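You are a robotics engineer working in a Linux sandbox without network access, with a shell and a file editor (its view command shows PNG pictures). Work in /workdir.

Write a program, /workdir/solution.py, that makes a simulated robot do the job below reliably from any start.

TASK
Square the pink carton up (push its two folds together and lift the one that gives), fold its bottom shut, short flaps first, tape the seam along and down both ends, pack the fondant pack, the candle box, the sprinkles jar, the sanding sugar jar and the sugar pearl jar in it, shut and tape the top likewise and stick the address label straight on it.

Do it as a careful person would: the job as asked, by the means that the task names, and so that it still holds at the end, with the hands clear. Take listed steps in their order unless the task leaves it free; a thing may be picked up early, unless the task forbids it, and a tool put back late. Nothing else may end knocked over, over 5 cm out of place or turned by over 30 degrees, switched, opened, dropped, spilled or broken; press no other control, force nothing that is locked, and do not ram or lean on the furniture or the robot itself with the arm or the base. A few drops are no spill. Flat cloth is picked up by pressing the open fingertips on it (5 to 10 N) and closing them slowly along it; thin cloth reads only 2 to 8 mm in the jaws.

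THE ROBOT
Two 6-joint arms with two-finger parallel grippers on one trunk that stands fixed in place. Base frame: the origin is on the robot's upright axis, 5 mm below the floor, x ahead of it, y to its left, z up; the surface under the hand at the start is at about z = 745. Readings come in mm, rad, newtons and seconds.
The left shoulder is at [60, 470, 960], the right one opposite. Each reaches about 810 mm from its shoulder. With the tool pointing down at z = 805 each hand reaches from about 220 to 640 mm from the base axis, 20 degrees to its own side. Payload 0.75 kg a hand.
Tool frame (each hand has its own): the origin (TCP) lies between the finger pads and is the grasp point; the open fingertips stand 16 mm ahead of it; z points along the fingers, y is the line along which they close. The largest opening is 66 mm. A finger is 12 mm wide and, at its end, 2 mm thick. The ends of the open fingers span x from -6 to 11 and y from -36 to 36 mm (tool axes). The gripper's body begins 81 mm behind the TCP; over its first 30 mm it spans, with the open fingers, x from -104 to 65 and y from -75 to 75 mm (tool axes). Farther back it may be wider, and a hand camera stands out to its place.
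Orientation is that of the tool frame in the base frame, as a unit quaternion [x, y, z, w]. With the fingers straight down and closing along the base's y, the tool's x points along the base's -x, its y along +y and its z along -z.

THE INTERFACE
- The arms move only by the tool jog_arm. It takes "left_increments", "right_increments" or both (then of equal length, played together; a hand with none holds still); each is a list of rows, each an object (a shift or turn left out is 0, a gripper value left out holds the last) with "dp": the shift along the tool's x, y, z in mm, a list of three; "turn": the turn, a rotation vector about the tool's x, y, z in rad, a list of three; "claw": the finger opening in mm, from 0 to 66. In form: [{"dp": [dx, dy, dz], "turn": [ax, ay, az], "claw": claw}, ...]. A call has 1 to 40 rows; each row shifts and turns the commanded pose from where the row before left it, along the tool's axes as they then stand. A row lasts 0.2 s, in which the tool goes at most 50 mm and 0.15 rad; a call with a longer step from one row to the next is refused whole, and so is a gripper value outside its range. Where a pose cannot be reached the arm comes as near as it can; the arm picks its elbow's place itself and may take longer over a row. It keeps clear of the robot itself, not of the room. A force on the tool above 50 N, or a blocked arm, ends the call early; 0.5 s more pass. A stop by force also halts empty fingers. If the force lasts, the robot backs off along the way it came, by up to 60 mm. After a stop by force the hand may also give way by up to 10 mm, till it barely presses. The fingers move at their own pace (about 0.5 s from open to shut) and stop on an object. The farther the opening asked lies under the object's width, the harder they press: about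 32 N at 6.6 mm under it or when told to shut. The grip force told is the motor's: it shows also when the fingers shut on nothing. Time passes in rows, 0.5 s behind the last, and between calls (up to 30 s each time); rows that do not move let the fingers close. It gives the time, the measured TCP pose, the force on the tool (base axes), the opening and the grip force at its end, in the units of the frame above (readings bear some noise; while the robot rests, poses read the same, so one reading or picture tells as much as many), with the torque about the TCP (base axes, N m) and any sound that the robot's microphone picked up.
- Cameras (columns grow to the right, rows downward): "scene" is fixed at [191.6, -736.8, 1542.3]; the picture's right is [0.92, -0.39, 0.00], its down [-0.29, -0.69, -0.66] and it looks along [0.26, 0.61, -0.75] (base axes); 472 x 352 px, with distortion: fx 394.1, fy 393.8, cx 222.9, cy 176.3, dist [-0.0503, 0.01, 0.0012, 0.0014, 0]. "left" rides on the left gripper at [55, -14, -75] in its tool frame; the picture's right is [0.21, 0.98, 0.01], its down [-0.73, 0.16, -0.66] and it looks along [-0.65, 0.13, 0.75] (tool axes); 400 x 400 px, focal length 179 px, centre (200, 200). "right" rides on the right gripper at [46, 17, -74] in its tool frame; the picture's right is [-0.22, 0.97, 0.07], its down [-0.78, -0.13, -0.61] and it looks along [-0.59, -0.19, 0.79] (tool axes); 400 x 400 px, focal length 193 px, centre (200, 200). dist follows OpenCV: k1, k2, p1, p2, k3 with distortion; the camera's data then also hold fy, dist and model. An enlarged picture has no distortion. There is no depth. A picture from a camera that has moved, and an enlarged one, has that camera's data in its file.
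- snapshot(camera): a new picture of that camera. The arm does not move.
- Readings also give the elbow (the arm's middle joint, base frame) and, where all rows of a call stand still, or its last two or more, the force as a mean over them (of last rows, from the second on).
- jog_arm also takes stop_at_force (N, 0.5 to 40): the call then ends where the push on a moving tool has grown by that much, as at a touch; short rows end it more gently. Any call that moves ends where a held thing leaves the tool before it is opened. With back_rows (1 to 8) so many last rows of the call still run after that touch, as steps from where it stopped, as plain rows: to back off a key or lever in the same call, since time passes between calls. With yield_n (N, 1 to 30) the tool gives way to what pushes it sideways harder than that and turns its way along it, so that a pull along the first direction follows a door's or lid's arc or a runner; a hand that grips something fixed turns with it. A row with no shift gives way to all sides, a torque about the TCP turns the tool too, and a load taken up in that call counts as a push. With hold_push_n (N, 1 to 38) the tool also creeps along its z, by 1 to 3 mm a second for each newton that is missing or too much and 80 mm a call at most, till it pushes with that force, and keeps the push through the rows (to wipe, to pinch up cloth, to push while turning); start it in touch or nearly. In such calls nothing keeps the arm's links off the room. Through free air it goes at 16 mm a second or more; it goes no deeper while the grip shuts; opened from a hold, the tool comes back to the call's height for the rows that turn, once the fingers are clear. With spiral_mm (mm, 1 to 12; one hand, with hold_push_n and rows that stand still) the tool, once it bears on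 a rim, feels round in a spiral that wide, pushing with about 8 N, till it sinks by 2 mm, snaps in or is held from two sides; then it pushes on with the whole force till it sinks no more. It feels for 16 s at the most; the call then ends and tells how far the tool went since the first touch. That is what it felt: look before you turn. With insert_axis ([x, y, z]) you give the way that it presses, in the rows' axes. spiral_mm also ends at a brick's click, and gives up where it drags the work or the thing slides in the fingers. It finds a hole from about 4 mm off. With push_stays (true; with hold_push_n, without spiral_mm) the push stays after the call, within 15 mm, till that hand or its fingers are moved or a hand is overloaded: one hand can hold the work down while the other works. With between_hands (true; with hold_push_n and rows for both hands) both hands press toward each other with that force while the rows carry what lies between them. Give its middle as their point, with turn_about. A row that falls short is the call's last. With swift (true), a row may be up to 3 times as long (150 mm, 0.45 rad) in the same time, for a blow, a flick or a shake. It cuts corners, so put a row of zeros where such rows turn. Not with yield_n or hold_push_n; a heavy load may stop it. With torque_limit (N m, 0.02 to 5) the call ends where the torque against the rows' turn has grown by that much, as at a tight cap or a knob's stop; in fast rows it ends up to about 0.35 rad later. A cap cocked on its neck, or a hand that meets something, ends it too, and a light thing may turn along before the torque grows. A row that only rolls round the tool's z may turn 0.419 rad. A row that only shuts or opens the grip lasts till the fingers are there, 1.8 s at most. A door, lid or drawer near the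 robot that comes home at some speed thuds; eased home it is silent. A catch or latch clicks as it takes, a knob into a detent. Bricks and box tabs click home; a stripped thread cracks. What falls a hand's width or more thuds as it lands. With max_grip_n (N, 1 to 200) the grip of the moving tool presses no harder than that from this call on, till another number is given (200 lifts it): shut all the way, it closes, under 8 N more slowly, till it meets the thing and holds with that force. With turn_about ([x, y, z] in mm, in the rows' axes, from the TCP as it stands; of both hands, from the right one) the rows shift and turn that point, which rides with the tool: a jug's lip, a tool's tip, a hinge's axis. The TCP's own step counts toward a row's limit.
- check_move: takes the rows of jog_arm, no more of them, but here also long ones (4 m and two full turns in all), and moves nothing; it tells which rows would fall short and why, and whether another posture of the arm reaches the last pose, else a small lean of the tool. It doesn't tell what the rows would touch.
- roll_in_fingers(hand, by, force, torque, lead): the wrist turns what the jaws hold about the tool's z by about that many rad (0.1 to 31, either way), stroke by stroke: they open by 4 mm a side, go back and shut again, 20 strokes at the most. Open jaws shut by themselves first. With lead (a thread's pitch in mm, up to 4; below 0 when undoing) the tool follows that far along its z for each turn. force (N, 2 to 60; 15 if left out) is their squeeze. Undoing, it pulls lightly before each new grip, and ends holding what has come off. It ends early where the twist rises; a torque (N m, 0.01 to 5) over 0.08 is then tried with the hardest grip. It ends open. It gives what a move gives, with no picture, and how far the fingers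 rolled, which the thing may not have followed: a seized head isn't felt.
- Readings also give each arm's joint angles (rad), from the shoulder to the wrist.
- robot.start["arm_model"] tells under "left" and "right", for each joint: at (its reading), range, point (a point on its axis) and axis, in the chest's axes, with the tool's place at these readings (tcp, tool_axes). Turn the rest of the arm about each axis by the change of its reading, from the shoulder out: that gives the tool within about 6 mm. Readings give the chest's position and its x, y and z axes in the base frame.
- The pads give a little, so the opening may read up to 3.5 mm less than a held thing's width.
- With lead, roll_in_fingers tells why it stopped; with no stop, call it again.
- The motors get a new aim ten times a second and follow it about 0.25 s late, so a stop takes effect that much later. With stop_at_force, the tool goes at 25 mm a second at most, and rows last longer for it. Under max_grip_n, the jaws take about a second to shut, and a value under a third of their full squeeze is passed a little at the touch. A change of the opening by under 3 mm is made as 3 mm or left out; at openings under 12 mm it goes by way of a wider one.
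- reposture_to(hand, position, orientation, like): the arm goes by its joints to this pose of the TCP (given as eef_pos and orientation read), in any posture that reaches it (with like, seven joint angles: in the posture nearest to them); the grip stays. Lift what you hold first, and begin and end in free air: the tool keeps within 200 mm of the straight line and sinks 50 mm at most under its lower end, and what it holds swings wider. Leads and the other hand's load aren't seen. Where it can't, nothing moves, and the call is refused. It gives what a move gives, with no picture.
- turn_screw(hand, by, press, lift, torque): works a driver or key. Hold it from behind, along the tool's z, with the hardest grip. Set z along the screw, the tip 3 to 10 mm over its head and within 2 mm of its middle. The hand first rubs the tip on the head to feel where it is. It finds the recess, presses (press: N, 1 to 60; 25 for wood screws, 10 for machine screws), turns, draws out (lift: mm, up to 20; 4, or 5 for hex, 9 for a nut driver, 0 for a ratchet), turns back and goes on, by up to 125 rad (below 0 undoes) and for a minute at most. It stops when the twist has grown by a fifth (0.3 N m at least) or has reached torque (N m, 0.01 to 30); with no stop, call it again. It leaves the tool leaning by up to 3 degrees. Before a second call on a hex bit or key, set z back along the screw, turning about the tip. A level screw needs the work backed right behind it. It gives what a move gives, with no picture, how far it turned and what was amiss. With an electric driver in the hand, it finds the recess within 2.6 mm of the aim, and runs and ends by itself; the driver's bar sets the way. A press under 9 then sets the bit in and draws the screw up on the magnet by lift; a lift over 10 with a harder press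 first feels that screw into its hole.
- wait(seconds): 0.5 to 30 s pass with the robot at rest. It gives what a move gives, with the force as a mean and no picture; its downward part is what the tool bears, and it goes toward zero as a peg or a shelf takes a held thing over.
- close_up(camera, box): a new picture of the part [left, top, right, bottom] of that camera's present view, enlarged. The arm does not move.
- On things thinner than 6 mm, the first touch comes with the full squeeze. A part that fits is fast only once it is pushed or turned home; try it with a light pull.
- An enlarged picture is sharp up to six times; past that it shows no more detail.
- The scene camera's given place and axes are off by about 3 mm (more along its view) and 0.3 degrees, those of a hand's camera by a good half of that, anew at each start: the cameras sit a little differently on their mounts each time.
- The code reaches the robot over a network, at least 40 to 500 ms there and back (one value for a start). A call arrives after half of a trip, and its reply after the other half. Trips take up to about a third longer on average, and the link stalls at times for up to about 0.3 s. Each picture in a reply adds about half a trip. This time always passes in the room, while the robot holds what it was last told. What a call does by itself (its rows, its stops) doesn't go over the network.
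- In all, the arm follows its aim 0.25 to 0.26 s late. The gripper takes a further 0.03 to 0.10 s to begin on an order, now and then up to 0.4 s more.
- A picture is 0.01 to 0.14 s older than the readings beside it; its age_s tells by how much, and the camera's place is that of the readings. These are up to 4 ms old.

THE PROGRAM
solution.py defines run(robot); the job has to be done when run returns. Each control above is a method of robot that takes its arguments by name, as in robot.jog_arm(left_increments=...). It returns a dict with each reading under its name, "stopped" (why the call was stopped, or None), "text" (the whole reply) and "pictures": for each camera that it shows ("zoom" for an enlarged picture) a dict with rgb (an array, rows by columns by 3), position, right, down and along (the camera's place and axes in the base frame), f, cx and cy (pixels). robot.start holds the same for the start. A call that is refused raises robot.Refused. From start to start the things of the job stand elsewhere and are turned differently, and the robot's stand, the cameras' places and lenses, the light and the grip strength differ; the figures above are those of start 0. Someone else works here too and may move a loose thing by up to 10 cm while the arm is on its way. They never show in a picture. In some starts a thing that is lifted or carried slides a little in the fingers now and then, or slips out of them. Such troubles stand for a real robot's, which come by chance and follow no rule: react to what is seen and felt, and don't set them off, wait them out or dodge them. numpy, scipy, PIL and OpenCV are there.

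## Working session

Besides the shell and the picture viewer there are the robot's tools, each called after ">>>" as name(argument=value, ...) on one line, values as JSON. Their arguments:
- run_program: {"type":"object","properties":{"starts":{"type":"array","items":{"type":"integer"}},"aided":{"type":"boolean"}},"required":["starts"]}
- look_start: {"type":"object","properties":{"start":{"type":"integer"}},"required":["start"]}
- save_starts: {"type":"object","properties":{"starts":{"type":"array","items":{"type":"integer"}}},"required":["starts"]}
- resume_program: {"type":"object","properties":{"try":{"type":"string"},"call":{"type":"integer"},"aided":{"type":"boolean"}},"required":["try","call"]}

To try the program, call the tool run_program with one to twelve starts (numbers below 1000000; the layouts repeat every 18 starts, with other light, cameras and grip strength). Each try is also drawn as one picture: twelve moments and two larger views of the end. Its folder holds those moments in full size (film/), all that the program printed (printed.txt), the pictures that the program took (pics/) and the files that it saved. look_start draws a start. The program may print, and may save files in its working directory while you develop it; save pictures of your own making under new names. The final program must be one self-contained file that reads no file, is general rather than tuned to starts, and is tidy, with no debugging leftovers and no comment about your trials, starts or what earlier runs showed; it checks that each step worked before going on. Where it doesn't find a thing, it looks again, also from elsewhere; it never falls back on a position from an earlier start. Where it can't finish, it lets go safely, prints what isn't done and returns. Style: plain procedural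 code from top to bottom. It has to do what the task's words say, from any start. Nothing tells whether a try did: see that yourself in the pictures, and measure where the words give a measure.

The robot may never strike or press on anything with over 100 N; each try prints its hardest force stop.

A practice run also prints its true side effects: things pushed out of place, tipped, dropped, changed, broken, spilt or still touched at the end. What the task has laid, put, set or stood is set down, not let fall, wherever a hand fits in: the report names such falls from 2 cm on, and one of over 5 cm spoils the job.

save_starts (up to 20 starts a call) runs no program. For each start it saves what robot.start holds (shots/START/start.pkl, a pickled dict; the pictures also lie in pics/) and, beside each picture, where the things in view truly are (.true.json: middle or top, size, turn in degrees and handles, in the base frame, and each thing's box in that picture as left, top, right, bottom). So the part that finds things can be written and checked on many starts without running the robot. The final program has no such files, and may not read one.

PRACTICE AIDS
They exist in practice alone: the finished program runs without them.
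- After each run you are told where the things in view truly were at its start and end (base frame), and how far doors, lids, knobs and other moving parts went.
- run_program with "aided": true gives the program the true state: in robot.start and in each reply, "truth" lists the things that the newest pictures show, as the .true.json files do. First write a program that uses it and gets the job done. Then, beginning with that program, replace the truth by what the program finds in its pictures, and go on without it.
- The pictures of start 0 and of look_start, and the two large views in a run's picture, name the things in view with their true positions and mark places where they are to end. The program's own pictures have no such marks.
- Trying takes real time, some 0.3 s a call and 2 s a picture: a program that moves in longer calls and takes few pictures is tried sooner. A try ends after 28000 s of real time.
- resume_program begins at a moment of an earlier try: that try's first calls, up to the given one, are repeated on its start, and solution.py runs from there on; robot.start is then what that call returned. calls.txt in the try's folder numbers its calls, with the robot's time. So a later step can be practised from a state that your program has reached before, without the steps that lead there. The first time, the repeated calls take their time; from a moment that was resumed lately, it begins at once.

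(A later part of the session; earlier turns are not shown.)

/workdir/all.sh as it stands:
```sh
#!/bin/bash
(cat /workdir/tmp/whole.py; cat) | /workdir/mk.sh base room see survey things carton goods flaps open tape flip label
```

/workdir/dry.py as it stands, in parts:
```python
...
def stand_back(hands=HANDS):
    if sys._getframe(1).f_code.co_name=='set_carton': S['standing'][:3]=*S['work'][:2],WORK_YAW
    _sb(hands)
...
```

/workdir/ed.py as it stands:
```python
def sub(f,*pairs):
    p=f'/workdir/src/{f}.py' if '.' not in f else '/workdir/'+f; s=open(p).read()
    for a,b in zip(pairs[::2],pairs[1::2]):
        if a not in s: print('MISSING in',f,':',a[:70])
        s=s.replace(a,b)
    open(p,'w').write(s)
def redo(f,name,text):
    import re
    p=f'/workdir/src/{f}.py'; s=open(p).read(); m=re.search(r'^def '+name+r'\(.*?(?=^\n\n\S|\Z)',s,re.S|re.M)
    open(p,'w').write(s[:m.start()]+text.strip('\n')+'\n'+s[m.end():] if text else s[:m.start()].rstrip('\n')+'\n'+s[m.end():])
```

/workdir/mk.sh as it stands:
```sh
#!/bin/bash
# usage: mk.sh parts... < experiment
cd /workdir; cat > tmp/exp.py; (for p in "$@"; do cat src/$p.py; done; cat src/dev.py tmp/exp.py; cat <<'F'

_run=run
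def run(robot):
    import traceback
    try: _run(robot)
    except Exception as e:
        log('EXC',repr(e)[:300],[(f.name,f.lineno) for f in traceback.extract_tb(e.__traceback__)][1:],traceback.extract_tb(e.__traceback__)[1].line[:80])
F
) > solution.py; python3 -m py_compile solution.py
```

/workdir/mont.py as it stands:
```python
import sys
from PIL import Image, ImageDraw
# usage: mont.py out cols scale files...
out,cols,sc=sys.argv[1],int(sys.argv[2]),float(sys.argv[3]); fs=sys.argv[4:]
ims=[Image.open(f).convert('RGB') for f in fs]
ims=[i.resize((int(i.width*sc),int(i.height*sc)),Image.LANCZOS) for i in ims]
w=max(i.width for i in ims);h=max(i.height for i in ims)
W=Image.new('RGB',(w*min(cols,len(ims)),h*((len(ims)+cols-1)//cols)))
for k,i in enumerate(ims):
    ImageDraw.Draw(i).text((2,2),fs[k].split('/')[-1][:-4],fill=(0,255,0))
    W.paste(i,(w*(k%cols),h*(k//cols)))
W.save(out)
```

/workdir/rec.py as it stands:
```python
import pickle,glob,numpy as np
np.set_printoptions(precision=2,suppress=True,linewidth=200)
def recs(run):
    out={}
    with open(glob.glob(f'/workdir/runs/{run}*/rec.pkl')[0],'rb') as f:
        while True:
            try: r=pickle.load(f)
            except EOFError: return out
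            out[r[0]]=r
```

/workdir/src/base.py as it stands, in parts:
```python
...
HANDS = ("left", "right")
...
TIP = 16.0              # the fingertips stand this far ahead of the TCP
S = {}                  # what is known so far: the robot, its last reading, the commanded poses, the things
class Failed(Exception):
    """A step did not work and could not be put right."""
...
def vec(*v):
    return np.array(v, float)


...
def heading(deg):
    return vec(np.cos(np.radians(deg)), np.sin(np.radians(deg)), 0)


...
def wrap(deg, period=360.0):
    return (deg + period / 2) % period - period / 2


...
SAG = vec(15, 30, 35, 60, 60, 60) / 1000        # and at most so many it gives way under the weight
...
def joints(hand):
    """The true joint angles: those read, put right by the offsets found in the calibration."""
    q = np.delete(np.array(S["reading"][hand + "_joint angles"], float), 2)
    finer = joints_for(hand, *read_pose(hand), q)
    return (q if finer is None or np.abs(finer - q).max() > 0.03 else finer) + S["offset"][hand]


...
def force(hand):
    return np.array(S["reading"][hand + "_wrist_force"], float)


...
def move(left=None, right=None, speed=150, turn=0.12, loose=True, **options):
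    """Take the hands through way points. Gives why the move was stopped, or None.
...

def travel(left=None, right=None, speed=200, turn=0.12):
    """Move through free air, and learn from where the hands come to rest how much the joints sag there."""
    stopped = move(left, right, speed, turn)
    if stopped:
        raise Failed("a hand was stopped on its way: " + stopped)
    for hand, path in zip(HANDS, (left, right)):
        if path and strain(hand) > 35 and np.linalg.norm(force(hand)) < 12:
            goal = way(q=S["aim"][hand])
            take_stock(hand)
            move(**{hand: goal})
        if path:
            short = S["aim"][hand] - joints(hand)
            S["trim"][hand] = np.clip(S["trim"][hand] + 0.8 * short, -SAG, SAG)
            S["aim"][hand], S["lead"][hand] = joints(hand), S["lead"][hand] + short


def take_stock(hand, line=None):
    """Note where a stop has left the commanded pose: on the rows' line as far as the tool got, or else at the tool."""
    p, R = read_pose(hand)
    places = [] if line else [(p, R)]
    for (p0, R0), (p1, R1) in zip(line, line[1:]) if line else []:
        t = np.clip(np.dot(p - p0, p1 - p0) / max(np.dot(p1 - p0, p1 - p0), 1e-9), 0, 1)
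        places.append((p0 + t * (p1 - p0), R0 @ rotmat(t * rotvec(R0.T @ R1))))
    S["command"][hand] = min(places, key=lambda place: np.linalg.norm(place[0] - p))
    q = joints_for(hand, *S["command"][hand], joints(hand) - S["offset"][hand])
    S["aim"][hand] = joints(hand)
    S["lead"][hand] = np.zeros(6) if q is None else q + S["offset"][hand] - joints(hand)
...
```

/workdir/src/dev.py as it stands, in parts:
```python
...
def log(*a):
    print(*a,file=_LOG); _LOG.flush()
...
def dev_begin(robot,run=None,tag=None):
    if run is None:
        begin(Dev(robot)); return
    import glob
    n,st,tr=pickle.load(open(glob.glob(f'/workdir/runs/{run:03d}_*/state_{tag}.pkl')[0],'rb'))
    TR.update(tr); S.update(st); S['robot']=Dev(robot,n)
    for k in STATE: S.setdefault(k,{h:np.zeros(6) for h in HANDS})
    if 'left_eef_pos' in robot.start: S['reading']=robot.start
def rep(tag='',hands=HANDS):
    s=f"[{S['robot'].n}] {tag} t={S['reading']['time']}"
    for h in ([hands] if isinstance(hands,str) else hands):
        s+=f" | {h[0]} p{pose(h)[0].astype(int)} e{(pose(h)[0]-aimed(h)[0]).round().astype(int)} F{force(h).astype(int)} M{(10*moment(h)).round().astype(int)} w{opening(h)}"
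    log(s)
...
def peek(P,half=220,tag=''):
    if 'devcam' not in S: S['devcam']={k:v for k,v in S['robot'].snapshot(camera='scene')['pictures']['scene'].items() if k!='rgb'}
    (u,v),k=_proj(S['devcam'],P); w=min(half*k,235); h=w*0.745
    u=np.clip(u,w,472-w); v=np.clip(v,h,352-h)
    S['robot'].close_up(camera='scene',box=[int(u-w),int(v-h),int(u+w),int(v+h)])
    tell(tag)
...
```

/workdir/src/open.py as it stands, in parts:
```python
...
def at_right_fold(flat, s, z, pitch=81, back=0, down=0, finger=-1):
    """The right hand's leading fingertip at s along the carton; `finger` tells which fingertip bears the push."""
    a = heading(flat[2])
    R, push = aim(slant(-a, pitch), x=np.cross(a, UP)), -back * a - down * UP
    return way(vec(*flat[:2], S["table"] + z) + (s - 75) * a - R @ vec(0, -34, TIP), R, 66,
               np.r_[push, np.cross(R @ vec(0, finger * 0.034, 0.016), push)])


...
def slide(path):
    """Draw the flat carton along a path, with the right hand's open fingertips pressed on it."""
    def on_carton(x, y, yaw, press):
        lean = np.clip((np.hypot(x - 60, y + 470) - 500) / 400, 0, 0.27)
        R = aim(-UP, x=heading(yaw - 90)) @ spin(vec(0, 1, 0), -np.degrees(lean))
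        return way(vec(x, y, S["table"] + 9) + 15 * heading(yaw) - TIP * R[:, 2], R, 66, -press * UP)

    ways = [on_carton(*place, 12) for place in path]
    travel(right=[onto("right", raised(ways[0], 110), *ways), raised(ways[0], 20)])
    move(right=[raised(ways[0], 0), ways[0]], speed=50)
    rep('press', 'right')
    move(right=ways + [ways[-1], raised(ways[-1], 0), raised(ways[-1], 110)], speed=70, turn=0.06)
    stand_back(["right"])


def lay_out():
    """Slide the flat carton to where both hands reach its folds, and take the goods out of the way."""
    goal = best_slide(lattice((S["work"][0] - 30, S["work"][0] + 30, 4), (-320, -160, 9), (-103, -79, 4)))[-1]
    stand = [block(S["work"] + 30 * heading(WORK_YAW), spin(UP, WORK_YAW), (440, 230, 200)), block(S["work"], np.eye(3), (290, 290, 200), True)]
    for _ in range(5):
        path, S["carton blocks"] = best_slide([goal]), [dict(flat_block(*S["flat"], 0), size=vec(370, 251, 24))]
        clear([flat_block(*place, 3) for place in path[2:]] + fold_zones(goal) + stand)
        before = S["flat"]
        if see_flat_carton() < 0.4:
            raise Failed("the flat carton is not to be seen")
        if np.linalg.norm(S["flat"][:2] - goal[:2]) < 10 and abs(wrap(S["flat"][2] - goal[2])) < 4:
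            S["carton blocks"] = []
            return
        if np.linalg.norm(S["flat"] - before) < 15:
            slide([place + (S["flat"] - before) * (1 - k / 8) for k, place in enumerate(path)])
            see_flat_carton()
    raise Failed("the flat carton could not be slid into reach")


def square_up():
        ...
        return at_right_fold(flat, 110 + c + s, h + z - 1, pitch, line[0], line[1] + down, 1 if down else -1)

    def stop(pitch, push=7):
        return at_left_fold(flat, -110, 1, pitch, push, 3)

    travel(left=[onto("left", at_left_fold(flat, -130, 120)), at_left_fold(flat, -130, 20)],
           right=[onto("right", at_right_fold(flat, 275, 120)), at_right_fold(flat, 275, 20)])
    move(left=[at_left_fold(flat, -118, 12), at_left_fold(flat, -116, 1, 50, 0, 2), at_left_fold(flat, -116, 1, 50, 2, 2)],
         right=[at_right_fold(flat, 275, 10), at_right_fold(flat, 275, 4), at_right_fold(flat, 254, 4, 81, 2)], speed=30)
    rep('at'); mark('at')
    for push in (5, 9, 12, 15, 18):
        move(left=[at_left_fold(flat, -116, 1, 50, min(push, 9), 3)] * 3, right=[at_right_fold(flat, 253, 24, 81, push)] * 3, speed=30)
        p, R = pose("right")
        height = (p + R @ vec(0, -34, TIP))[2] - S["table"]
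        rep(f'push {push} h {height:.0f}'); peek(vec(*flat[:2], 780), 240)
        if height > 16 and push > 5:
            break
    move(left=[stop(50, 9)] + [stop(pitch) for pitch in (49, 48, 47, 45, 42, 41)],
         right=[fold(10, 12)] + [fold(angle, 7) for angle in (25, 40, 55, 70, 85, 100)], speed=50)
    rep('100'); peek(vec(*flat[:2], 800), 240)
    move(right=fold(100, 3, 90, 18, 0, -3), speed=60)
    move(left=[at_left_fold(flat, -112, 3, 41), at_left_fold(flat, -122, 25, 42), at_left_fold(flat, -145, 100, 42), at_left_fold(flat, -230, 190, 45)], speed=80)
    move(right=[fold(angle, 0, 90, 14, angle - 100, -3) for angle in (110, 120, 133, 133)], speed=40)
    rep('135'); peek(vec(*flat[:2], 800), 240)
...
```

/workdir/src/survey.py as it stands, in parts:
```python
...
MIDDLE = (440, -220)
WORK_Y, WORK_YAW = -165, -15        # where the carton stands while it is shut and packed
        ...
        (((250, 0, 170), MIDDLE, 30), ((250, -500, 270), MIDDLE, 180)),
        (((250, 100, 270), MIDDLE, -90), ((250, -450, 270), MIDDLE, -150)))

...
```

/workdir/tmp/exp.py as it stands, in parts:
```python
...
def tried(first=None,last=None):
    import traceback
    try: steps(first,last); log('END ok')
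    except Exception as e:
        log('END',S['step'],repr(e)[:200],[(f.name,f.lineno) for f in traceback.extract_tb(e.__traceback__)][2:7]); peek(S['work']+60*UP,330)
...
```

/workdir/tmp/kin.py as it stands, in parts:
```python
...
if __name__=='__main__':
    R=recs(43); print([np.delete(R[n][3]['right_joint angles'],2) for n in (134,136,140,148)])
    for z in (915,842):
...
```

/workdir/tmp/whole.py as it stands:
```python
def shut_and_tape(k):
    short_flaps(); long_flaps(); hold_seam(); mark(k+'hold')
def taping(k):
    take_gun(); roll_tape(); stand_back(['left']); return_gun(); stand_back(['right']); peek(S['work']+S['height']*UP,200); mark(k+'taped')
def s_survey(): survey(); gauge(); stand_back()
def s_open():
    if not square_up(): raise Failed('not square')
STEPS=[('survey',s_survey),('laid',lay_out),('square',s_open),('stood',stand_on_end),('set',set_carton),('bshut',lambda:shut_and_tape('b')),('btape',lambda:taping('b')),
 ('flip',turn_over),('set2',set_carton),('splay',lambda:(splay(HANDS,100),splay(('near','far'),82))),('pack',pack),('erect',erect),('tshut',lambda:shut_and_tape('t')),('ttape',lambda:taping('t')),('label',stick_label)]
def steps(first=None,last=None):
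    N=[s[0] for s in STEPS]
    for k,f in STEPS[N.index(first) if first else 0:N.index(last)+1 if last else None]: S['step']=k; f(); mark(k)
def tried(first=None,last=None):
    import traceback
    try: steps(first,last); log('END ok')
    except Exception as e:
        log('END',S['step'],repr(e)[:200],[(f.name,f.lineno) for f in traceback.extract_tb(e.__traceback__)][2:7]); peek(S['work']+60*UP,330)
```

```bash
cd /workdir && python3 - <<'E'
from rec import *
for st in (6,0,3,12):
  R=recs(f'072_start{st}'); t=0
  for n,r in R.items():
    if r[1]=='jog_arm' and n<36:
        if st==6 or n==35: print(st,n,round(r[3]['time']-t,1),*[(1000*R[n+1][4]['lead'][h]).round().astype(int) for h in('left','right')],np.array(r[3]['right_joint angles']),r[3]['text'][:20].replace('\n',' '))
        t=r[3]['time']
E
grep -c . runs/072_start6/calls.txt; sed -n 1,8p runs/072_start6/calls.txt | cut -c1-200; grep -l reposture runs/*/calls.txt | head -3
```

```text
6 1 1.9 [ -2   7 -15   9   0   4] [  5 -18  14 -17  -1   6] [ 0.77 -0.2   0.    1.96 -0.04  1.21  0.71] time: 1.9 left_eef_p
6 4 4.4 [ -6 -21  13  -2  -6  -6] [  2  11 -12  -3   8   7] [ 1.28  0.41  0.    1.58 -0.55  1.35  2.18] time: 6.3 left_eef_p
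6 7 6.3 [-6 -8  8  3 -2  7] [  1   1   0 -38  -7  25] [ 0.3  -0.46  0.    2.62  0.47  0.53 -0.82] time: 12.6 left_eef_
6 10 5.5 [  2   2 -10   8   0  -1] [ -3  11 -10  -3  -6  -5] [ 1.36 -0.64  0.    2.52 -1.    1.11 -0.88] time: 18.1 left_eef_
6 13 5.3 [-2 -3 20 13 -4 -7] [  1  -2 -20  -9   7   5] [-0.21  0.55  0.    1.47  0.59  1.47 -2.25] time: 23.4 left_eef_
6 16 4.3 [  6 -24   1   6   0 -16] [ 14 -17  -3 -30   7  17] [ 0.06  0.06  0.    1.65 -0.27  1.37 -0.9 ] time: 27.7 left_eef_
6 19 4.3 [  3  -7  14   8 -13 -19] [ 17  -9  -1 -20   2  25] [ 0.25 -0.13  0.    1.95 -0.21  1.18  1.04] time: 32.0 left_eef_
6 22 6.5 [ -2 -15  -4  16  -3 -12] [  8 -13 -13 -17  -3   7] [-0.65  0.04  0.    1.77  0.39  1.42  0.22] time: 38.5 left_eef_
6 25 4.9 [-10  -9   9  -4 -12  16] [  6 -18  -3  -3  -7  20] [-0.94 -0.52  0.    2.61  0.97  1.67  0.55] time: 43.4 left_eef_
6 28 4.9 [ -6  -1  -9  28 -12  -7] [  4 -13 -13  -2  -6  19] [-1.21 -0.46  0.    2.62  1.    1.68  1.42] time: 48.3 left_eef_
6 31 5.2 [  1  -7  10  28   5 -12] [ 36 -65   5  -7 -34 115] [-1.   -0.93  0.    2.72  1.02  1.45  2.24] time: 53.5 left_eef_
6 35 12.6 [ -5   7  -8   7   0 -15] [ 39   9 -26 -18 -23  84] [-0.04 -0.68  0.    2.32  0.49  1.28 -0.61] time: 66.1 left_eef_
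0 35 13.3 [  1   9 -14 -11  -1   5] [ 27  12 -24 -13 -23  71] [-0.07 -0.72  0.    2.3   0.57  1.3  -0.53] time: 69.9 left_eef_
3 35 12.4 [  2  11 -16 -10  -4   3] [ 23   5 -22 -10  -7  38] [-0.06 -0.65  0.    2.3   0.55  1.36 -0.53] time: 62.8 left_eef_
12 35 11.8 [ -2  15 -24 -16  11   7] [ 20  19 -27  -7 -12  38] [-0.04 -0.66  0.    2.28  0.51  1.38 -0.47] time: 59.1 left_eef_
126
1 1.9 s jog_arm
2 2.0 s snapshot
3 2.3 s snapshot
4 6.3 s jog_arm
5 6.6 s snapshot
6 6.9 s snapshot
7 12.6 s jog_arm
8 12.8 s snapshot
```

```bash
cd /workdir && python3 - <<'E'
from ed import *
redo('base','travel','''
def travel(left=None, right=None, speed=200, turn=0.12):
    """Move through free air, and learn from where the hands come to rest how much the joints sag there."""
    stopped = move(left, right, speed, turn)
    if stopped:
        raise Failed("a hand was stopped on its way: " + stopped)
    for hand, path in zip(HANDS, (left, right)):
        if path and (np.abs(S["aim"][hand] + S["lead"][hand] - joints(hand)) > SAG).any():
            restate(hand)
        if path:
            short = S["aim"][hand] - joints(hand)
            S["trim"][hand] = np.clip(S["trim"][hand] + 0.8 * short, -SAG, SAG)
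            S["aim"][hand], S["lead"][hand] = joints(hand), S["lead"][hand] + short


def restate(hand):
    """Give the robot the commanded pose outright: rows only add to it, and it is changed unasked near the robot."""
    p, R = S["command"][hand]
    before = S["aim"][hand] + S["lead"][hand] - joints(hand)
    try:
        S["reading"] = S["robot"].reposture_to(hand=hand, position=(p - S["base"][hand]).tolist(), like=list(S["reading"][hand + "_joint angles"]),
                                               orientation=Rotation.from_matrix(R).as_quat().tolist())
    except S["robot"].Refused as e:
        log('refused', e)
    log(f"[{S['robot'].n}] restate", hand, (1000 * before).astype(int), (1000 * (S["aim"][hand] + S["lead"][hand] - joints(hand))).astype(int))
''')
sub('survey','((250, -450, 270), MIDDLE, -150)))','((300, -450, 270), MIDDLE, -150)))')
sub('flaps','''        stand_back(["right"])
    raise Failed("the carton could not be set''','''        stand_back(["right"])
        S["standing"][:3] = *S["work"][:2], WORK_YAW
    raise Failed("the carton could not be set''')
sub('open','S["table"] + 9) + 15','S["table"] + 11) + 15','''    ways = [on_carton(*place, 12) for place in path]''','''    ways = [on_carton(*place, 20) for place in path + [path[-1] + (0, 0, np.clip(path[-1][2] - path[0][2], -4, 4))]]''',
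'< 10 and abs(wrap(S["flat"][2] - goal[2])) < 4:','< 14 and abs(wrap(S["flat"][2] - goal[2])) < 6:','for _ in range(5):','for _ in range(7):',
'''right=[at_right_fold(flat, 275, 10), at_right_fold(flat, 275, 4), at_right_fold(flat, 254, 4, 81, 2)], speed=30)''',
'''right=[at_right_fold(flat, 275, 10), at_right_fold(flat, 275, 8), at_right_fold(flat, 254, 8, 81, 2)], speed=30)''',
'for push in (5, 9, 12, 15, 18):','for push in (3, 4.5, 6, 7.5, 9, 11, 13, 15, 18):',
"""rep(f'push {push} h {height:.0f}'); peek(vec(*flat[:2], 780), 240)
        if height > 16 and push > 5:""","""log(f'push {push} h {height:.0f}', (p + R @ vec(0, -34, TIP) - (*flat[:2], 0)) @ heading(flat[2]) + 75, force("left"), force("right"))
        if (p + R @ vec(0, -34, TIP) - (*flat[:2], 0)) @ heading(flat[2]) + 75 < 243:
            peek(vec(*flat[:2], 780), 240)""")
E
cat > lg.sh <<'E'
#!/bin/bash
# lg.sh run [from-tag] [grep -v pattern]
for d in /workdir/runs/$1*; do echo "== ${d##*/}"; sed -n "${2:+/MARK $2 /,\$}p" $d/log.txt | grep -v "^MARK" | grep -vE "${3:-^\$}" | grep -E "${G:-.}" | sed 's/ inside:[^N]*None//; s/ [a-z][bt]f=-\?[01]\b//g; s/ [br]w=[0-9]*//g; s/ t=[0-9.]*//; s/ M\[[^]]*\]//g; s/\[ */[/g; s/\.\([] ]\)/\1/g; s/  */ /g' | sed "${X:-}" | cut -c1-${W:-180}; grep "^MARK" $d/log.txt | awk '{printf "%s=%s ",$2,$4}'; echo; done
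E
chmod +x lg.sh; ./all.sh <<'E'
def run(robot):
    dev_begin(robot); tried()
E
```

```text
(no output)
```

>>> run_program(starts=[0,3,6,12], aided=true)

```text
start 0: the program ran to its end; ended at 284 s after 144 calls; force stops 0; side effects: order carton back bottom is still touched; order gun is still touched; picture: runs/073_start0/film.png
truly, at the start (base frame, mm): fondant pack middle [335.0, 125.0, 762.0], turned 91.0 degrees; pink carton inside top [444.0, -167.0, 823.0], turned -100.0 degrees; candle box middle [331.0, 8.0, 757.0], turned -79.0 degrees; sprinkles jar middle [350.0, 213.0, 781.0], turned 161.0 degrees; sanding sugar jar middle [493.0, 210.0, 781.0], turned -149.0 degrees; sugar pearl jar middle [492.0, -29.0, 781.0], turned 38.0 degrees; address label middle [577.0, 89.0, 820.0], turned -91.0 degrees; pink carton front bottom flap middle [401.0, -159.0, 747.0], turned to 0.0 degrees (shut 90.0, open 0.0); pink carton left bottom flap middle [411.0, -125.0, 753.0], turned to 0.0 degrees (shut 90.0, open 0.0); pink carton back bottom flap middle [374.0, -307.0, 756.0], turned to 0.0 degrees (shut 90.0, open 0.0); pink carton right bottom flap middle [372.0, -342.0, 749.0], turned to -0.0 degrees (shut 90.0, open 0.0); pink carton left wall middle [494.0, -140.0, 753.0], turned to 2.0 degrees (shut 90.0, open 0.0); pink carton back wall middle [462.0, -322.0, 756.0], turned to 178.0 degrees (shut 90.0, open 0.0); label feeder middle [603.0, 88.0, 782.0], turned -91.0 degrees; pink carton right wall middle [456.0, -357.0, 749.0], turned to 2.0 degrees (shut 90.0, open 0.0); pink carton left top flap middle [578.0, -155.0, 753.0], turned to 0.0 degrees (shut 90.0, open 0.0)
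truly, at the end (base frame, mm): pink carton middle [363.0, -33.0, 785.0], turned -29.0 degrees; fondant pack middle [362.0, 158.0, 762.0], turned 93.0 degrees; candle box middle [418.0, 270.0, 757.0], turned -134.0 degrees; sprinkles jar middle [351.0, 218.0, 781.0], turned 162.0 degrees; sanding sugar jar middle [493.0, 210.0, 781.0], turned -149.0 degrees; sugar pearl jar middle [587.0, 7.0, 781.0], turned 45.0 degrees; address label middle [577.0, 89.0, 820.0], turned -91.0 degrees; pink carton back bottom flap middle [446.0, -164.0, 872.0], turned to -7.7 degrees (shut 90.0, open 0.0); blue tape gun middle [518.0, -517.0, 1011.0], turned -20.0 degrees; pink carton right bottom flap middle [481.0, -186.0, 833.0], turned to 6.4 degrees (shut 90.0, open 0.0); pink carton back wall middle [488.0, -88.0, 853.0], turned to 153.5 degrees (shut 90.0, open 0.0); pink carton front bottom flap middle [321.0, -110.0, 792.0], turned to -11.7 degrees (shut 90.0, open 0.0); pink carton right wall middle [523.0, -114.0, 816.0], turned to 26.5 degrees (shut 90.0, open 0.0); pink carton left bottom flap middle [291.0, -82.0, 829.0], turned to 12.3 degrees (shut 90.0, open 0.0); pink carton left wall middle [329.0, -7.0, 822.0], turned to 26.5 degrees (shut 90.0, open 0.0); pink carton back top flap middle [530.0, -11.0, 838.0], turned to 0.4 degrees (shut 90.0, open 0.0)
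truly, parts that move: pink carton front bottom flap turns from 90 (shut) to 0 (open) degrees: 0 at the start, -36.1 to 1.2 on the way, -11.7 at the end; pink carton left bottom flap turns from 90 (shut) to 0 (open) degrees: 0 at the start, 0 to 35.7 on the way, 12.3 at the end; pink carton back bottom flap turns from 90 (shut) to 0 (open) degrees: 0 at the start, -14.1 to 0 on the way, -7.7 at the end; pink carton right bottom flap turns from 90 (shut) to 0 (open) degrees: -0 at the start, -0 to 19.9 on the way, 6.4 at the end; pink carton left wall turns from 90 (shut) to 0 (open) degrees: 2 at the start, 2 to 135 on the way, 26.5 at the end; pink carton back wall turns from 90 (shut) to 0 (open) degrees: 178 at the start, 45 to 178 on the way, 153.5 at the end; pink carton right wall turns from 90 (shut) to 0 (open) degrees: 2 at the start, 2 to 135 on the way, 26.5 at the end; pink carton left top flap turns from 90 (shut) to 0 (open) degrees: 0 at the start, 0 to 0 on the way, -0 at the end

start 3: the program ran to its end; ended at 326 s after 191 calls; force stops 1, the hardest at 50 N; side effects: order carton back bottom is still touched; order gun is still touched; picture: runs/073_start3/film.png
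truly, at the start (base frame, mm): pink carton middle [387.0, -174.0, 737.0], turned -60.0 degrees; fondant pack middle [299.0, 43.0, 752.0], turned 70.0 degrees; pink carton inside top [348.0, -196.0, 814.0], turned -60.0 degrees; candle box middle [336.0, 198.0, 748.0], turned -94.0 degrees; sprinkles jar middle [394.0, 181.0, 772.0], turned 176.0 degrees; sanding sugar jar middle [403.0, 18.0, 772.0], turned 20.0 degrees; sugar pearl jar middle [532.0, -29.0, 772.0], turned 3.0 degrees; address label middle [538.0, 110.0, 811.0], turned -71.0 degrees; pink carton left bottom flap middle [296.0, -186.0, 744.0], turned to 0.0 degrees (shut 90.0, open 0.0); pink carton left wall middle [369.0, -143.0, 744.0], turned to 2.0 degrees (shut 90.0, open 0.0); pink carton front bottom flap middle [310.0, -218.0, 737.0], turned to 0.0 degrees (shut 90.0, open 0.0); label feeder middle [562.0, 119.0, 773.0], turned -71.0 degrees; pink carton left top flap middle [443.0, -101.0, 744.0], turned to 0.0 degrees (shut 90.0, open 0.0); pink carton front top flap middle [464.0, -129.0, 737.0], turned to 0.0 degrees (shut 90.0, open 0.0); pink carton back bottom flap middle [385.0, -348.0, 747.0], turned to 0.0 degrees (shut 90.0, open 0.0); pink carton back wall middle [462.0, -304.0, 747.0], turned to 178.0 degrees (shut 90.0, open 0.0)
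truly, at the end (base frame, mm): pink carton middle [367.0, -244.0, 860.0], turned -13.0 degrees; fondant pack middle [419.0, 266.0, 752.0], turned 74.0 degrees; candle box middle [336.0, 198.0, 748.0], turned -94.0 degrees; sprinkles jar middle [394.0, 181.0, 772.0], turned 176.0 degrees; sanding sugar jar middle [273.0, 246.0, 772.0], turned 5.0 degrees; pink carton back bottom flap middle [429.0, -100.0, 954.0], turned to -9.3 degrees (shut 90.0, open 0.0); pink carton right bottom flap middle [491.0, -196.0, 944.0], turned to 25.5 degrees (shut 90.0, open 0.0); blue tape gun middle [526.0, -523.0, 1000.0], turned -31.0 degrees; pink carton back wall middle [429.0, -103.0, 866.0], turned to 100.4 degrees (shut 90.0, open 0.0); pink carton right wall middle [507.0, -200.0, 863.0], turned to 79.6 degrees (shut 90.0, open 0.0); pink carton front bottom flap middle [367.0, -247.0, 949.0], turned to -0.1 degrees (shut 90.0, open 0.0); pink carton left bottom flap middle [295.0, -153.0, 947.0], turned to 11.2 degrees (shut 90.0, open 0.0); pink carton back top flap middle [429.0, -101.0, 777.0], turned to 1.0 degrees (shut 90.0, open 0.0); pink carton left wall middle [289.0, -147.0, 863.0], turned to 79.6 degrees (shut 90.0, open 0.0); pink carton right top flap middle [507.0, -197.0, 778.0], turned to 1.1 degrees (shut 90.0, open 0.0); pink carton front top flap middle [366.0, -251.0, 773.0], turned to -16.0 degrees (shut 90.0, open 0.0)
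truly, parts that move: pink carton left bottom flap turns from 90 (shut) to 0 (open) degrees: 0 at the start, 0 to 26.3 on the way, 11.2 at the end; pink carton left wall turns from 90 (shut) to 0 (open) degrees: 2 at the start, 2 to 135 on the way, 79.6 at the end; pink carton front bottom flap turns from 90 (shut) to 0 (open) degrees: 0 at the start, -13.4 to 0.5 on the way, -0.1 at the end; pink carton left top flap turns from 90 (shut) to 0 (open) degrees: 0 at the start, -1.5 to 0 on the way, -1.4 at the end; pink carton front top flap turns from 90 (shut) to 0 (open) degrees: 0 at the start, -44.6 to 1.9 on the way, -16 at the end; pink carton back bottom flap turns from 90 (shut) to 0 (open) degrees: 0 at the start, -27.9 to 0 on the way, -9.3 at the end; pink carton back wall turns from 90 (shut) to 0 (open) degrees: 178 at the start, 45 to 178 on the way, 100.4 at the end; pink carton right bottom flap turns from 90 (shut) to 0 (open) degrees: -0 at the start, -0 to 42.7 on the way, 25.5 at the end

start 6: the program ran to its end; ended at 225 s after 123 calls; force stops 1, the hardest at 50 N; side effects: order gun is still touched; picture: runs/073_start6/film.png
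truly, at the start (base frame, mm): pink carton middle [432.0, -75.0, 740.0], turned -91.0 degrees; fondant pack middle [306.0, 216.0, 754.0], turned 5.0 degrees; pink carton inside top [387.0, -74.0, 817.0], turned -91.0 degrees; candle box middle [445.0, 245.0, 751.0], turned 86.0 degrees; sprinkles jar middle [333.0, 128.0, 772.0], turned -109.0 degrees; sanding sugar jar middle [458.0, 92.0, 772.0], turned 113.0 degrees; sugar pearl jar middle [368.0, 320.0, 772.0], turned 46.0 degrees; address label middle [582.0, 206.0, 813.0], turned -80.0 degrees; pink carton left bottom flap middle [348.0, -38.0, 747.0], turned to 0.0 degrees (shut 90.0, open 0.0); pink carton front bottom flap middle [343.0, -73.0, 740.0], turned to 0.0 degrees (shut 90.0, open 0.0); pink carton back bottom flap middle [339.0, -223.0, 749.0], turned to 0.0 degrees (shut 90.0, open 0.0); pink carton left wall middle [433.0, -40.0, 747.0], turned to 2.0 degrees (shut 90.0, open 0.0); pink carton back wall middle [428.0, -225.0, 749.0], turned to 178.0 degrees (shut 90.0, open 0.0); pink carton left top flap middle [518.0, -42.0, 747.0], turned to 0.0 degrees (shut 90.0, open 0.0); pink carton front top flap middle [521.0, -78.0, 740.0], turned to 0.0 degrees (shut 90.0, open 0.0); label feeder middle [608.0, 210.0, 776.0], turned -80.0 degrees
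truly, at the end (base frame, mm): pink carton middle [397.0, -339.0, 865.0], turned -4.0 degrees; fondant pack middle [306.0, 216.0, 754.0], turned 5.0 degrees; pink carton inside top [403.0, -262.0, 909.0], turned -4.0 degrees; candle box middle [445.0, 245.0, 751.0], turned 86.0 degrees; sprinkles jar middle [333.0, 128.0, 772.0], turned -109.0 degrees; sanding sugar jar middle [458.0, 92.0, 772.0], turned 113.0 degrees; sugar pearl jar middle [368.0, 320.0, 772.0], turned 46.0 degrees; address label middle [582.0, 206.0, 813.0], turned -80.0 degrees; pink carton back wall middle [434.0, -190.0, 865.0], turned to 99.6 degrees (shut 90.0, open 0.0); blue tape gun middle [569.0, -372.0, 1002.0], turned -1.0 degrees; pink carton back bottom flap middle [434.0, -190.0, 954.0], turned to 1.3 degrees (shut 90.0, open 0.0); pink carton back top flap middle [434.0, -189.0, 776.0], turned to -0.3 degrees (shut 90.0, open 0.0); pink carton right bottom flap middle [525.0, -273.0, 950.0], turned to 3.7 degrees (shut 90.0, open 0.0); pink carton front bottom flap middle [399.0, -315.0, 945.0], turned to 38.6 degrees (shut 90.0, open 0.0); pink carton right wall middle [527.0, -273.0, 865.0], turned to 80.4 degrees (shut 90.0, open 0.0); pink carton left wall middle [304.0, -255.0, 865.0], turned to 80.4 degrees (shut 90.0, open 0.0)
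truly, parts that move: pink carton left bottom flap turns from 90 (shut) to 0 (open) degrees: 0 at the start, -4.1 to 1.4 on the way, -4.1 at the end; pink carton front bottom flap turns from 90 (shut) to 0 (open) degrees: 0 at the start, -0.7 to 71 on the way, 38.6 at the end; pink carton back bottom flap turns from 90 (shut) to 0 (open) degrees: 0 at the start, -2.7 to 1.3 on the way, 1.3 at the end; pink carton left wall turns from 90 (shut) to 0 (open) degrees: 2 at the start, 2 to 135 on the way, 80.4 at the end; pink carton back wall turns from 90 (shut) to 0 (open) degrees: 178 at the start, 45 to 178 on the way, 99.6 at the end; pink carton left top flap turns from 90 (shut) to 0 (open) degrees: 0 at the start, 0 to 0 on the way, -0 at the end; pink carton front top flap turns from 90 (shut) to 0 (open) degrees: 0 at the start, 0 to 1.4 on the way, 0.9 at the end; pink carton back top flap turns from 90 (shut) to 0 (open) degrees: 0 at the start, -0.3 to 1.3 on the way, -0.3 at the end

start 12: the program ran to its end; ended at 100 s after 73 calls; force stops 0; side effects: none; picture: runs/073_start12/film.png
truly, at the start (base frame, mm): fondant pack middle [287.0, 55.0, 759.0], turned -98.0 degrees; pink carton inside top [417.0, -257.0, 821.0], turned 12.0 degrees; candle box middle [417.0, 138.0, 754.0], turned 78.0 degrees; sprinkles jar middle [345.0, 232.0, 776.0], turned -41.0 degrees; sanding sugar jar middle [465.0, 9.0, 776.0], turned -91.0 degrees; sugar pearl jar middle [488.0, 251.0, 776.0], turned 85.0 degrees; address label middle [573.0, 36.0, 817.0], turned -93.0 degrees; pink carton left wall middle [373.0, -221.0, 750.0], turned to 2.0 degrees (shut 90.0, open 0.0); pink carton left top flap middle [356.0, -138.0, 750.0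], turned to 0.0 degrees (shut 90.0, open 0.0); pink carton left bottom flap middle [391.0, -304.0, 750.0], turned to 0.0 degrees (shut 90.0, open 0.0); pink carton front top flap middle [389.0, -127.0, 744.0], turned to 0.0 degrees (shut 90.0, open 0.0); pink carton front bottom flap middle [426.0, -301.0, 744.0], turned to 0.0 degrees (shut 90.0, open 0.0); label feeder middle [599.0, 35.0, 780.0], turned -93.0 degrees; pink carton back top flap middle [536.0, -96.0, 753.0], turned to 0.0 degrees (shut 90.0, open 0.0); pink carton back wall middle [554.0, -183.0, 753.0], turned to 178.0 degrees (shut 90.0, open 0.0); pink carton back bottom flap middle [572.0, -270.0, 753.0], turned to 0.0 degrees (shut 90.0, open 0.0)
truly, at the end (base frame, mm): pink carton middle [354.0, -213.0, 744.0], turned -64.0 degrees; fondant pack middle [287.0, 55.0, 759.0], turned -98.0 degrees; pink carton inside top [314.0, -232.0, 821.0], turned -64.0 degrees; candle box middle [417.0, 138.0, 754.0], turned 78.0 degrees; sprinkles jar middle [345.0, 232.0, 776.0], turned -41.0 degrees; sanding sugar jar middle [267.0, 199.0, 776.0], turned -137.0 degrees; sugar pearl jar middle [488.0, 251.0, 776.0], turned 85.0 degrees; address label middle [573.0, 36.0, 817.0], turned -93.0 degrees; pink carton back bottom flap middle [341.0, -386.0, 753.0], turned to 0.0 degrees (shut 90.0, open 0.0); pink carton front bottom flap middle [275.0, -252.0, 744.0], turned to 0.0 degrees (shut 90.0, open 0.0); pink carton left bottom flap middle [263.0, -219.0, 750.0], turned to 0.0 degrees (shut 90.0, open 0.0); pink carton back wall middle [420.0, -347.0, 753.0], turned to 178.0 degrees (shut 90.0, open 0.0); pink carton right wall middle [436.0, -379.0, 746.0], turned to 2.0 degrees (shut 90.0, open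 0.0); pink carton left wall middle [339.0, -181.0, 750.0], turned to 2.0 degrees (shut 90.0, open 0.0); pink carton back top flap middle [500.0, -308.0, 753.0], turned to 0.0 degrees (shut 90.0, open 0.0); pink carton right top flap middle [512.0, -341.0, 746.0], turned to -0.0 degrees (shut 90.0, open 0.0)
truly, parts that move: pink carton left wall turns from 90 (shut) to 0 (open) degrees: 2 at the start, 2 to 2 on the way, 2 at the end; pink carton left top flap turns from 90 (shut) to 0 (open) degrees: 0 at the start, 0 to 0 on the way, 0 at the end; pink carton left bottom flap turns from 90 (shut) to 0 (open) degrees: 0 at the start, 0 to 0 on the way, 0 at the end; pink carton front top flap turns from 90 (shut) to 0 (open) degrees: 0 at the start, 0 to 0 on the way, 0 at the end; pink carton front bottom flap turns from 90 (shut) to 0 (open) degrees: 0 at the start, 0 to 0 on the way, 0 at the end; pink carton back top flap turns from 90 (shut) to 0 (open) degrees: 0 at the start, 0 to 0 on the way, 0 at the end; pink carton back wall turns from 90 (shut) to 0 (open) degrees: 178 at the start, 178 to 178 on the way, 178 at the end; pink carton back bottom flap turns from 90 (shut) to 0 (open) degrees: 0 at the start, 0 to 0 on the way, 0 at the end
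```

```bash
cd /workdir; G='restate|refus|push|END|stopped|carton \[' ./lg.sh 073 | cut -c1-130
```

```text
== 073_start0
[36] restate right [17 5 -19 -17 -2 3] [0 1 -19 2 1 -4]
[56] carton [470 -252 -100] err [-0.8 0.1 -0.1] 2 in 0.96 out 0.01 [74 69 52]
[63] carton [393 -278 -80] err [-0.3 0.3 -0.1] 2 in 0.95 out 0.01 [72 65 45]
[66] carton [393 -278 -80] err [-0.3 0.3 -0.1] 2 in 0.96 out 0.01 [77 65 45]
push 3 h 22 256.7640651264394 [-4.6 10.9 7.7] [-1.2 -6.3 -7.1]
push 4.5 h 24 256.40419040100204 [-4.9 13.2 7.3] [-0.4 -8.4 -3.7]
push 6 h 24 256.21819613842865 [-3.9 11.1 8.2] [-1.2 -10.4 -3.6]
push 7.5 h 24 255.6757439111354 [-3.1 12.3 8.3] [2.2 -12.7 -4.7]
push 9 h 24 255.42608644910587 [-3.8 17 8.1] [3.8 -13.3 -3.5]
push 11 h 25 254.84244149520308 [-4.3 17.4 9.3] [-0.4 -15.7 -2 ]
push 13 h 25 254.65801880402773 [-4.5 17.6 8.1] [5.6 -18.8 -3.5]
push 15 h 26 254.49383480271464 [-5.4 18 8.8] [2.4 -21.6 -2.9]
push 18 h 26 253.99240415127565 [-5 17.5 9.4] [2.5 -26.5 -2.3]
[90] carton [391 -249 -84 88] err [-0.7 1.9 0.1] 90 in 0.83 out 0.02 [54 44 34]
[99] carton [400 -236 -83 90 4 2 -1 1] err [1 -0 -0.2] 89 in 0.80 out 0.01 [44 46 56]
[105] carton [424 -150 -16 88 -1 5 2 -1] err [1.7 3.5 -1 ] 88 in 0.66 out 0.03 [59 43 48]
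[111] carton [416 -164 -16 88 2 5 2 -4] err [1.3 2.9 -0.8] 87 in 0.65 out 0.02 [57 48 61]
[114] carton [417 -164 -16 88 2 5 2 -5] err [1.5 3.6 -1.2] 87 in 0.66 out 0.02 [57 44 58]
 [121] stopped in row 13 (left hand): the arm was blocked (hand on something outside); the commanded pose is now the measured one
 [125] stopped in row 13 (left hand): the held thing left the tool; the commanded pose is now the measured one
[143] carton [464 -69 -1 93 90 90 90 93] err [66.2 38.4 28 ] 26 in 0.51 out 0.17 [0 0 18]
END btape Failed('the carton does not stand as it should') [('<lambda>', 1610), ('taping', 1606), ('roll_tape', 1368), ('see_carto
survey=36 laid=66 at=68 square=90 stood=96 set=111 short=118 fork=122 right=127 out=129 bhold=134 bshut=134 
== 073_start12
[51] carton [486 -198 12] err [-0.8 -0.1 -0.2] 2 in 0.94 out 0.01 [66 74 47]
[59] carton [441 -245 26] err [47 34.2 -89.7] 2 in 0.78 out 0.36 [5 13 9]
[62] carton [432 -286 41] err [38.3 -6.5 -75.6] 2 in 0.76 out 0.25 [5 2 7]
[65] carton [406 -278 61] err [12.3 1.2 -55.4] 2 in 0.74 out 0.23 [11 6 3]
[68] carton [393 -280 116] err [-0.6 -0.6 0.2] 2 in 0.96 out 0.00 [36 52 46]
[71] carton [393 -280 116] err [-0.7 -0.6 0.2] 2 in 0.96 out 0.00 [40 52 46]
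END laid Failed('the right arm does not reach [387 -267 879]') [('lay_out', 1242), ('slide', 1221), ('onto', 348), ('posture', 343
survey=35 
== 073_start3
[17] restate right [20 -14 -1 -29 6 23] [1 -13 -8 0 4 -1]
 [43] stopped in row 3 (left hand): the held thing left the tool; the commanded pose is now the measured one
 [44] stopped in row 1 (left hand): the held thing left the tool; the commanded pose is now the measured one
[76] carton [424 -239 -60] err [-0.3 -0.1 0.1] 2 in 0.97 out 0.00 [77 61 65]
[83] carton [414 -254 -71] err [0 0.3 0.1] 2 in 0.97 out 0.00 [79 62 68]
[86] carton [414 -254 -71] err [0 0.3 0 ] 2 in 0.97 out 0.00 [78 62 68]
[93] carton [413 -255 -72] err [-0.1 0.1 0.2] 2 in 0.97 out 0.00 [78 62 68]
[96] carton [413 -255 -72] err [-0.1 0.1 0.2] 2 in 0.97 out 0.00 [78 63 68]
[103] carton [408 -258 -77] err [-0.1 0.3 0.1] 2 in 0.97 out 0.00 [79 65 68]
[106] carton [408 -258 -76] err [-0.1 0.3 0.1] 2 in 0.96 out 0.00 [80 67 68]
push 3 h 22 253.5074367344484 [-0.9 3.1 4.9] [6.2 -4.2 -6.8]
push 4.5 h 23 253.99671586904444 [-2 5.8 4.7] [8.4 -6.2 -6 ]
push 6 h 23 254.17130577246368 [-0.7 6.7 5.1] [9 -7.9 -3.8]
push 7.5 h 23 254.22330682130644 [-2.6 9.9 6.1] [8.2 -9.9 -4.7]
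push 9 h 24 254.38874447526646 [-1.1 8.3 5.7] [10.2 -12.3 -4.7]
push 11 h 24 254.04307930148357 [-0.4 9.2 6.1] [5.2 -15.6 -4.7]
push 13 h 24 253.34958054840496 [-0.5 9.1 6.2] [5.8 -18 -4.3]
push 15 h 25 253.32463007253824 [-0.9 9.6 7.4] [12.4 -20.2 -3.6]
push 18 h 25 253.32463007253824 [-1.2 11.1 7 ] [10.7 -21.5 -2.1]
[130] carton [402 -229 -75 89] err [0.4 -3.2 0.6] 87 in 0.88 out 0.01 [91 40 19]
[139] carton [510 -208 -76 89 1 2 3 -1] err [1 -2.8 0.8] 86 in 0.83 out 0.03 [70 51 65]
[145] carton [457 -172 -35 87 4 5 3 -4] err [2.5 4.2 -0.5] 85 in 0.78 out 0.03 [54 52 45]
[151] carton [434 -159 -18 85 -2 5 4 1] err [2.2 4.9 -1.6] 84 in 0.76 out 0.02 [60 58 54]
[157] carton [418 -165 -17 85 -1 5 4 -1] err [1.1 5.5 -2.2] 83 in 0.76 out 0.02 [62 63 53]
[160] carton [418 -165 -17 85 -1 5 4 -1] err [1 5.3 -1.8] 83 in 0.76 out 0.02 [59 69 53]
 [167] stopped in row 9 (left hand): the arm was blocked; the commanded pose is now the measured one
 [170] stopped (left hand): the held thing left the tool; the commanded pose is now the measured one
[170] restate right [-1 46 22 -8 -45 -16] [-4 40 17 -31 -51 -1]
[177] restate left [8 31 8 4 0 -8] [13 26 9 -14 6 0]
 [178] stopped in row 12 (left hand): the force on the tool passed its limit at 50 N (the readings are from after the stop); the c
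[190] carton [400 -174 -14 83 90 91 38 87] err [2.4 1.5 -0.9] 80 in 0.72 out 0.34 [6 10 32]
END btape Failed('the carton does not stand as it should') [('<lambda>', 1610), ('taping', 1606), ('roll_tape', 1368), ('see_carto
survey=36 laid=106 at=108 square=130 stood=136 set=157 short=164 fork=168 right=173 out=175 bhold=181 bshut=181 
== 073_start6
[20] restate right [17 -9 0 -22 2 27] [7 -7 -4 -7 0 8]
[39] carton [423 -149 -91] err [-0.7 0.2 0.4] 2 in 0.95 out 0.00 [73 77 78]
[46] carton [387 -279 -83] err [-0.4 0.5 0.2] 2 in 0.93 out 0.01 [80 77 67]
[49] carton [387 -280 -83] err [-0.5 0.4 0.2] 2 in 0.94 out 0.01 [80 77 67]
push 3 h 24 257.21740097169965 [0.8 6.7 6.8] [-0.6 -8.1 -6.1]
push 4.5 h 25 257.68220225270636 [1.6 5.7 5.9] [2.2 -9.5 -6.1]
push 6 h 26 257.58047047872844 [-1.3 10.7 7.1] [3.1 -11.8 -6.3]
push 7.5 h 26 257.5181605943176 [1.2 10.4 7.9] [0.8 -12.5 -5.9]
push 9 h 27 256.47701191588044 [-2.2 14.7 6.7] [0.5 -16.2 -5.2]
push 11 h 27 256.2921878607008 [-1.5 14.6 6.8] [5.4 -17.4 -3 ]
push 13 h 27 256.0290745444246 [-1.1 14.6 6.2] [2.3 -19.4 -3.3]
push 15 h 27 255.7431930831945 [-1.4 14.7 6.7] [8 -22.1 -2.2]
push 18 h 29 254.01622140642638 [-4.8 29.2 20.4] [7.2 -32.7 0.9]
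[71] restate right [-19 -5 -3 14 2 -18] [-4 -3 -6 4 -2 -3]
[74] carton [389 -274 -86 91] err [-0.1 -2.8 0.7] 90 in 0.76 out 0.02 [89 12 90]
[83] carton [402 -232 -86 88 -3 3 4 1] err [0 -0.7 0.9] 89 in 0.75 out 0.02 [71 36 88]
[89] carton [422 -165 -17 88 -2 -1 4 2] err [0.3 -0.1 -1.7] 86 in 0.71 out 0.02 [69 40 85]
[92] carton [422 -165 -17 88 -2 -1 4 2] err [0.3 -0 -1.7] 86 in 0.71 out 0.02 [73 40 85]
[102] restate right [-3 42 8 -19 -15 -5] [-3 34 11 -32 -15 0]
 [104] stopped in row 14 (right hand): the force on the tool passed its limit at 50 N (the readings are from after the stop); the 
[113] restate right [22 -1 -1 -20 -4 19] [4 -2 -3 1 -1 6]
[122] carton [401 -257 -3 90 90 90 90 54] err [-8.9 5.9 1.6] 80 in 0.57 out 0.19 [11 1 29]
END btape Failed('the carton does not stand as it should') [('<lambda>', 1610), ('taping', 1606), ('roll_tape', 1368), ('see_carto
survey=36 laid=49 at=51 square=74 stood=80 set=89 short=96 fork=100 right=105 out=107 bhold=113 bshut=113 
```

```bash
cd /workdir && for s in 0 3 6; do ./lg.sh 073_start$s set | sed -n '4,7p'; done; python3 mont.py tmp/a.png 3 1 runs/073_start0/p0116.png runs/073_start3/p0162.png runs/073_start6/p0094.png  runs/073_start0/p0118.png runs/073_start3/p0164.png runs/073_start6/p0096.png
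```

```text
[115] | l p[282 -58 989] e[0 0 0] F[0 -1 3] w66.0 | r p[567 -180 978] e[0 0 0] F[3 0 3] w0.0
[116] TRUE lw=87 carton:[396 -237 871] y-15 t90
[117] | l p[345 -95 960] e[-19 -17 28] F[-5 0 23] w65.3 | r p[504 -174 928] e[18 -23 -4] F[7 -3 11] w0.0
[118] TRUE bbf=-14 fbf=-11 lbf=16 rbf=20 lw=42 carton:[324 -227 871] y1 t90
[161] | l p[283 -55 979] e[0 0 0] F[0 -1 4] w65.9 | r p[566 -184 969] e[0 0 0] F[0 0 3] w0.0
[162] TRUE lw=83 carton:[389 -241 862] y-15 t90
[163] | l p[359 -90 948] e[-9 -12 26] F[-5 2 25] w64.8 | r p[519 -179 940] e[31 -26 19] F[9 -4 20] w0.0
[164] TRUE bbf=-15 fbf=-8 lbf=22 rbf=35 btf=-6 lw=65 carton:[363 -260 862] y-5 t90
[93] | l p[286 -55 976] e[0 0 0] F[0 -2 3] w65.9 | r p[574 -185 969] e[0 0 0] F[1 0 3] w0.0
[94] TRUE lw=86 carton:[403 -239 865] y-15 t90
[95] | l p[369 -73 905] e[-3 6 -19] F[0 -2 3] w65.8 | r p[491 -155 920] e[0 -2 -3] F[3 2 16] w0.0
[96] TRUE bbf=-2 rbf=4 lw=26 carton:[377 -183 865] y22 t90
```

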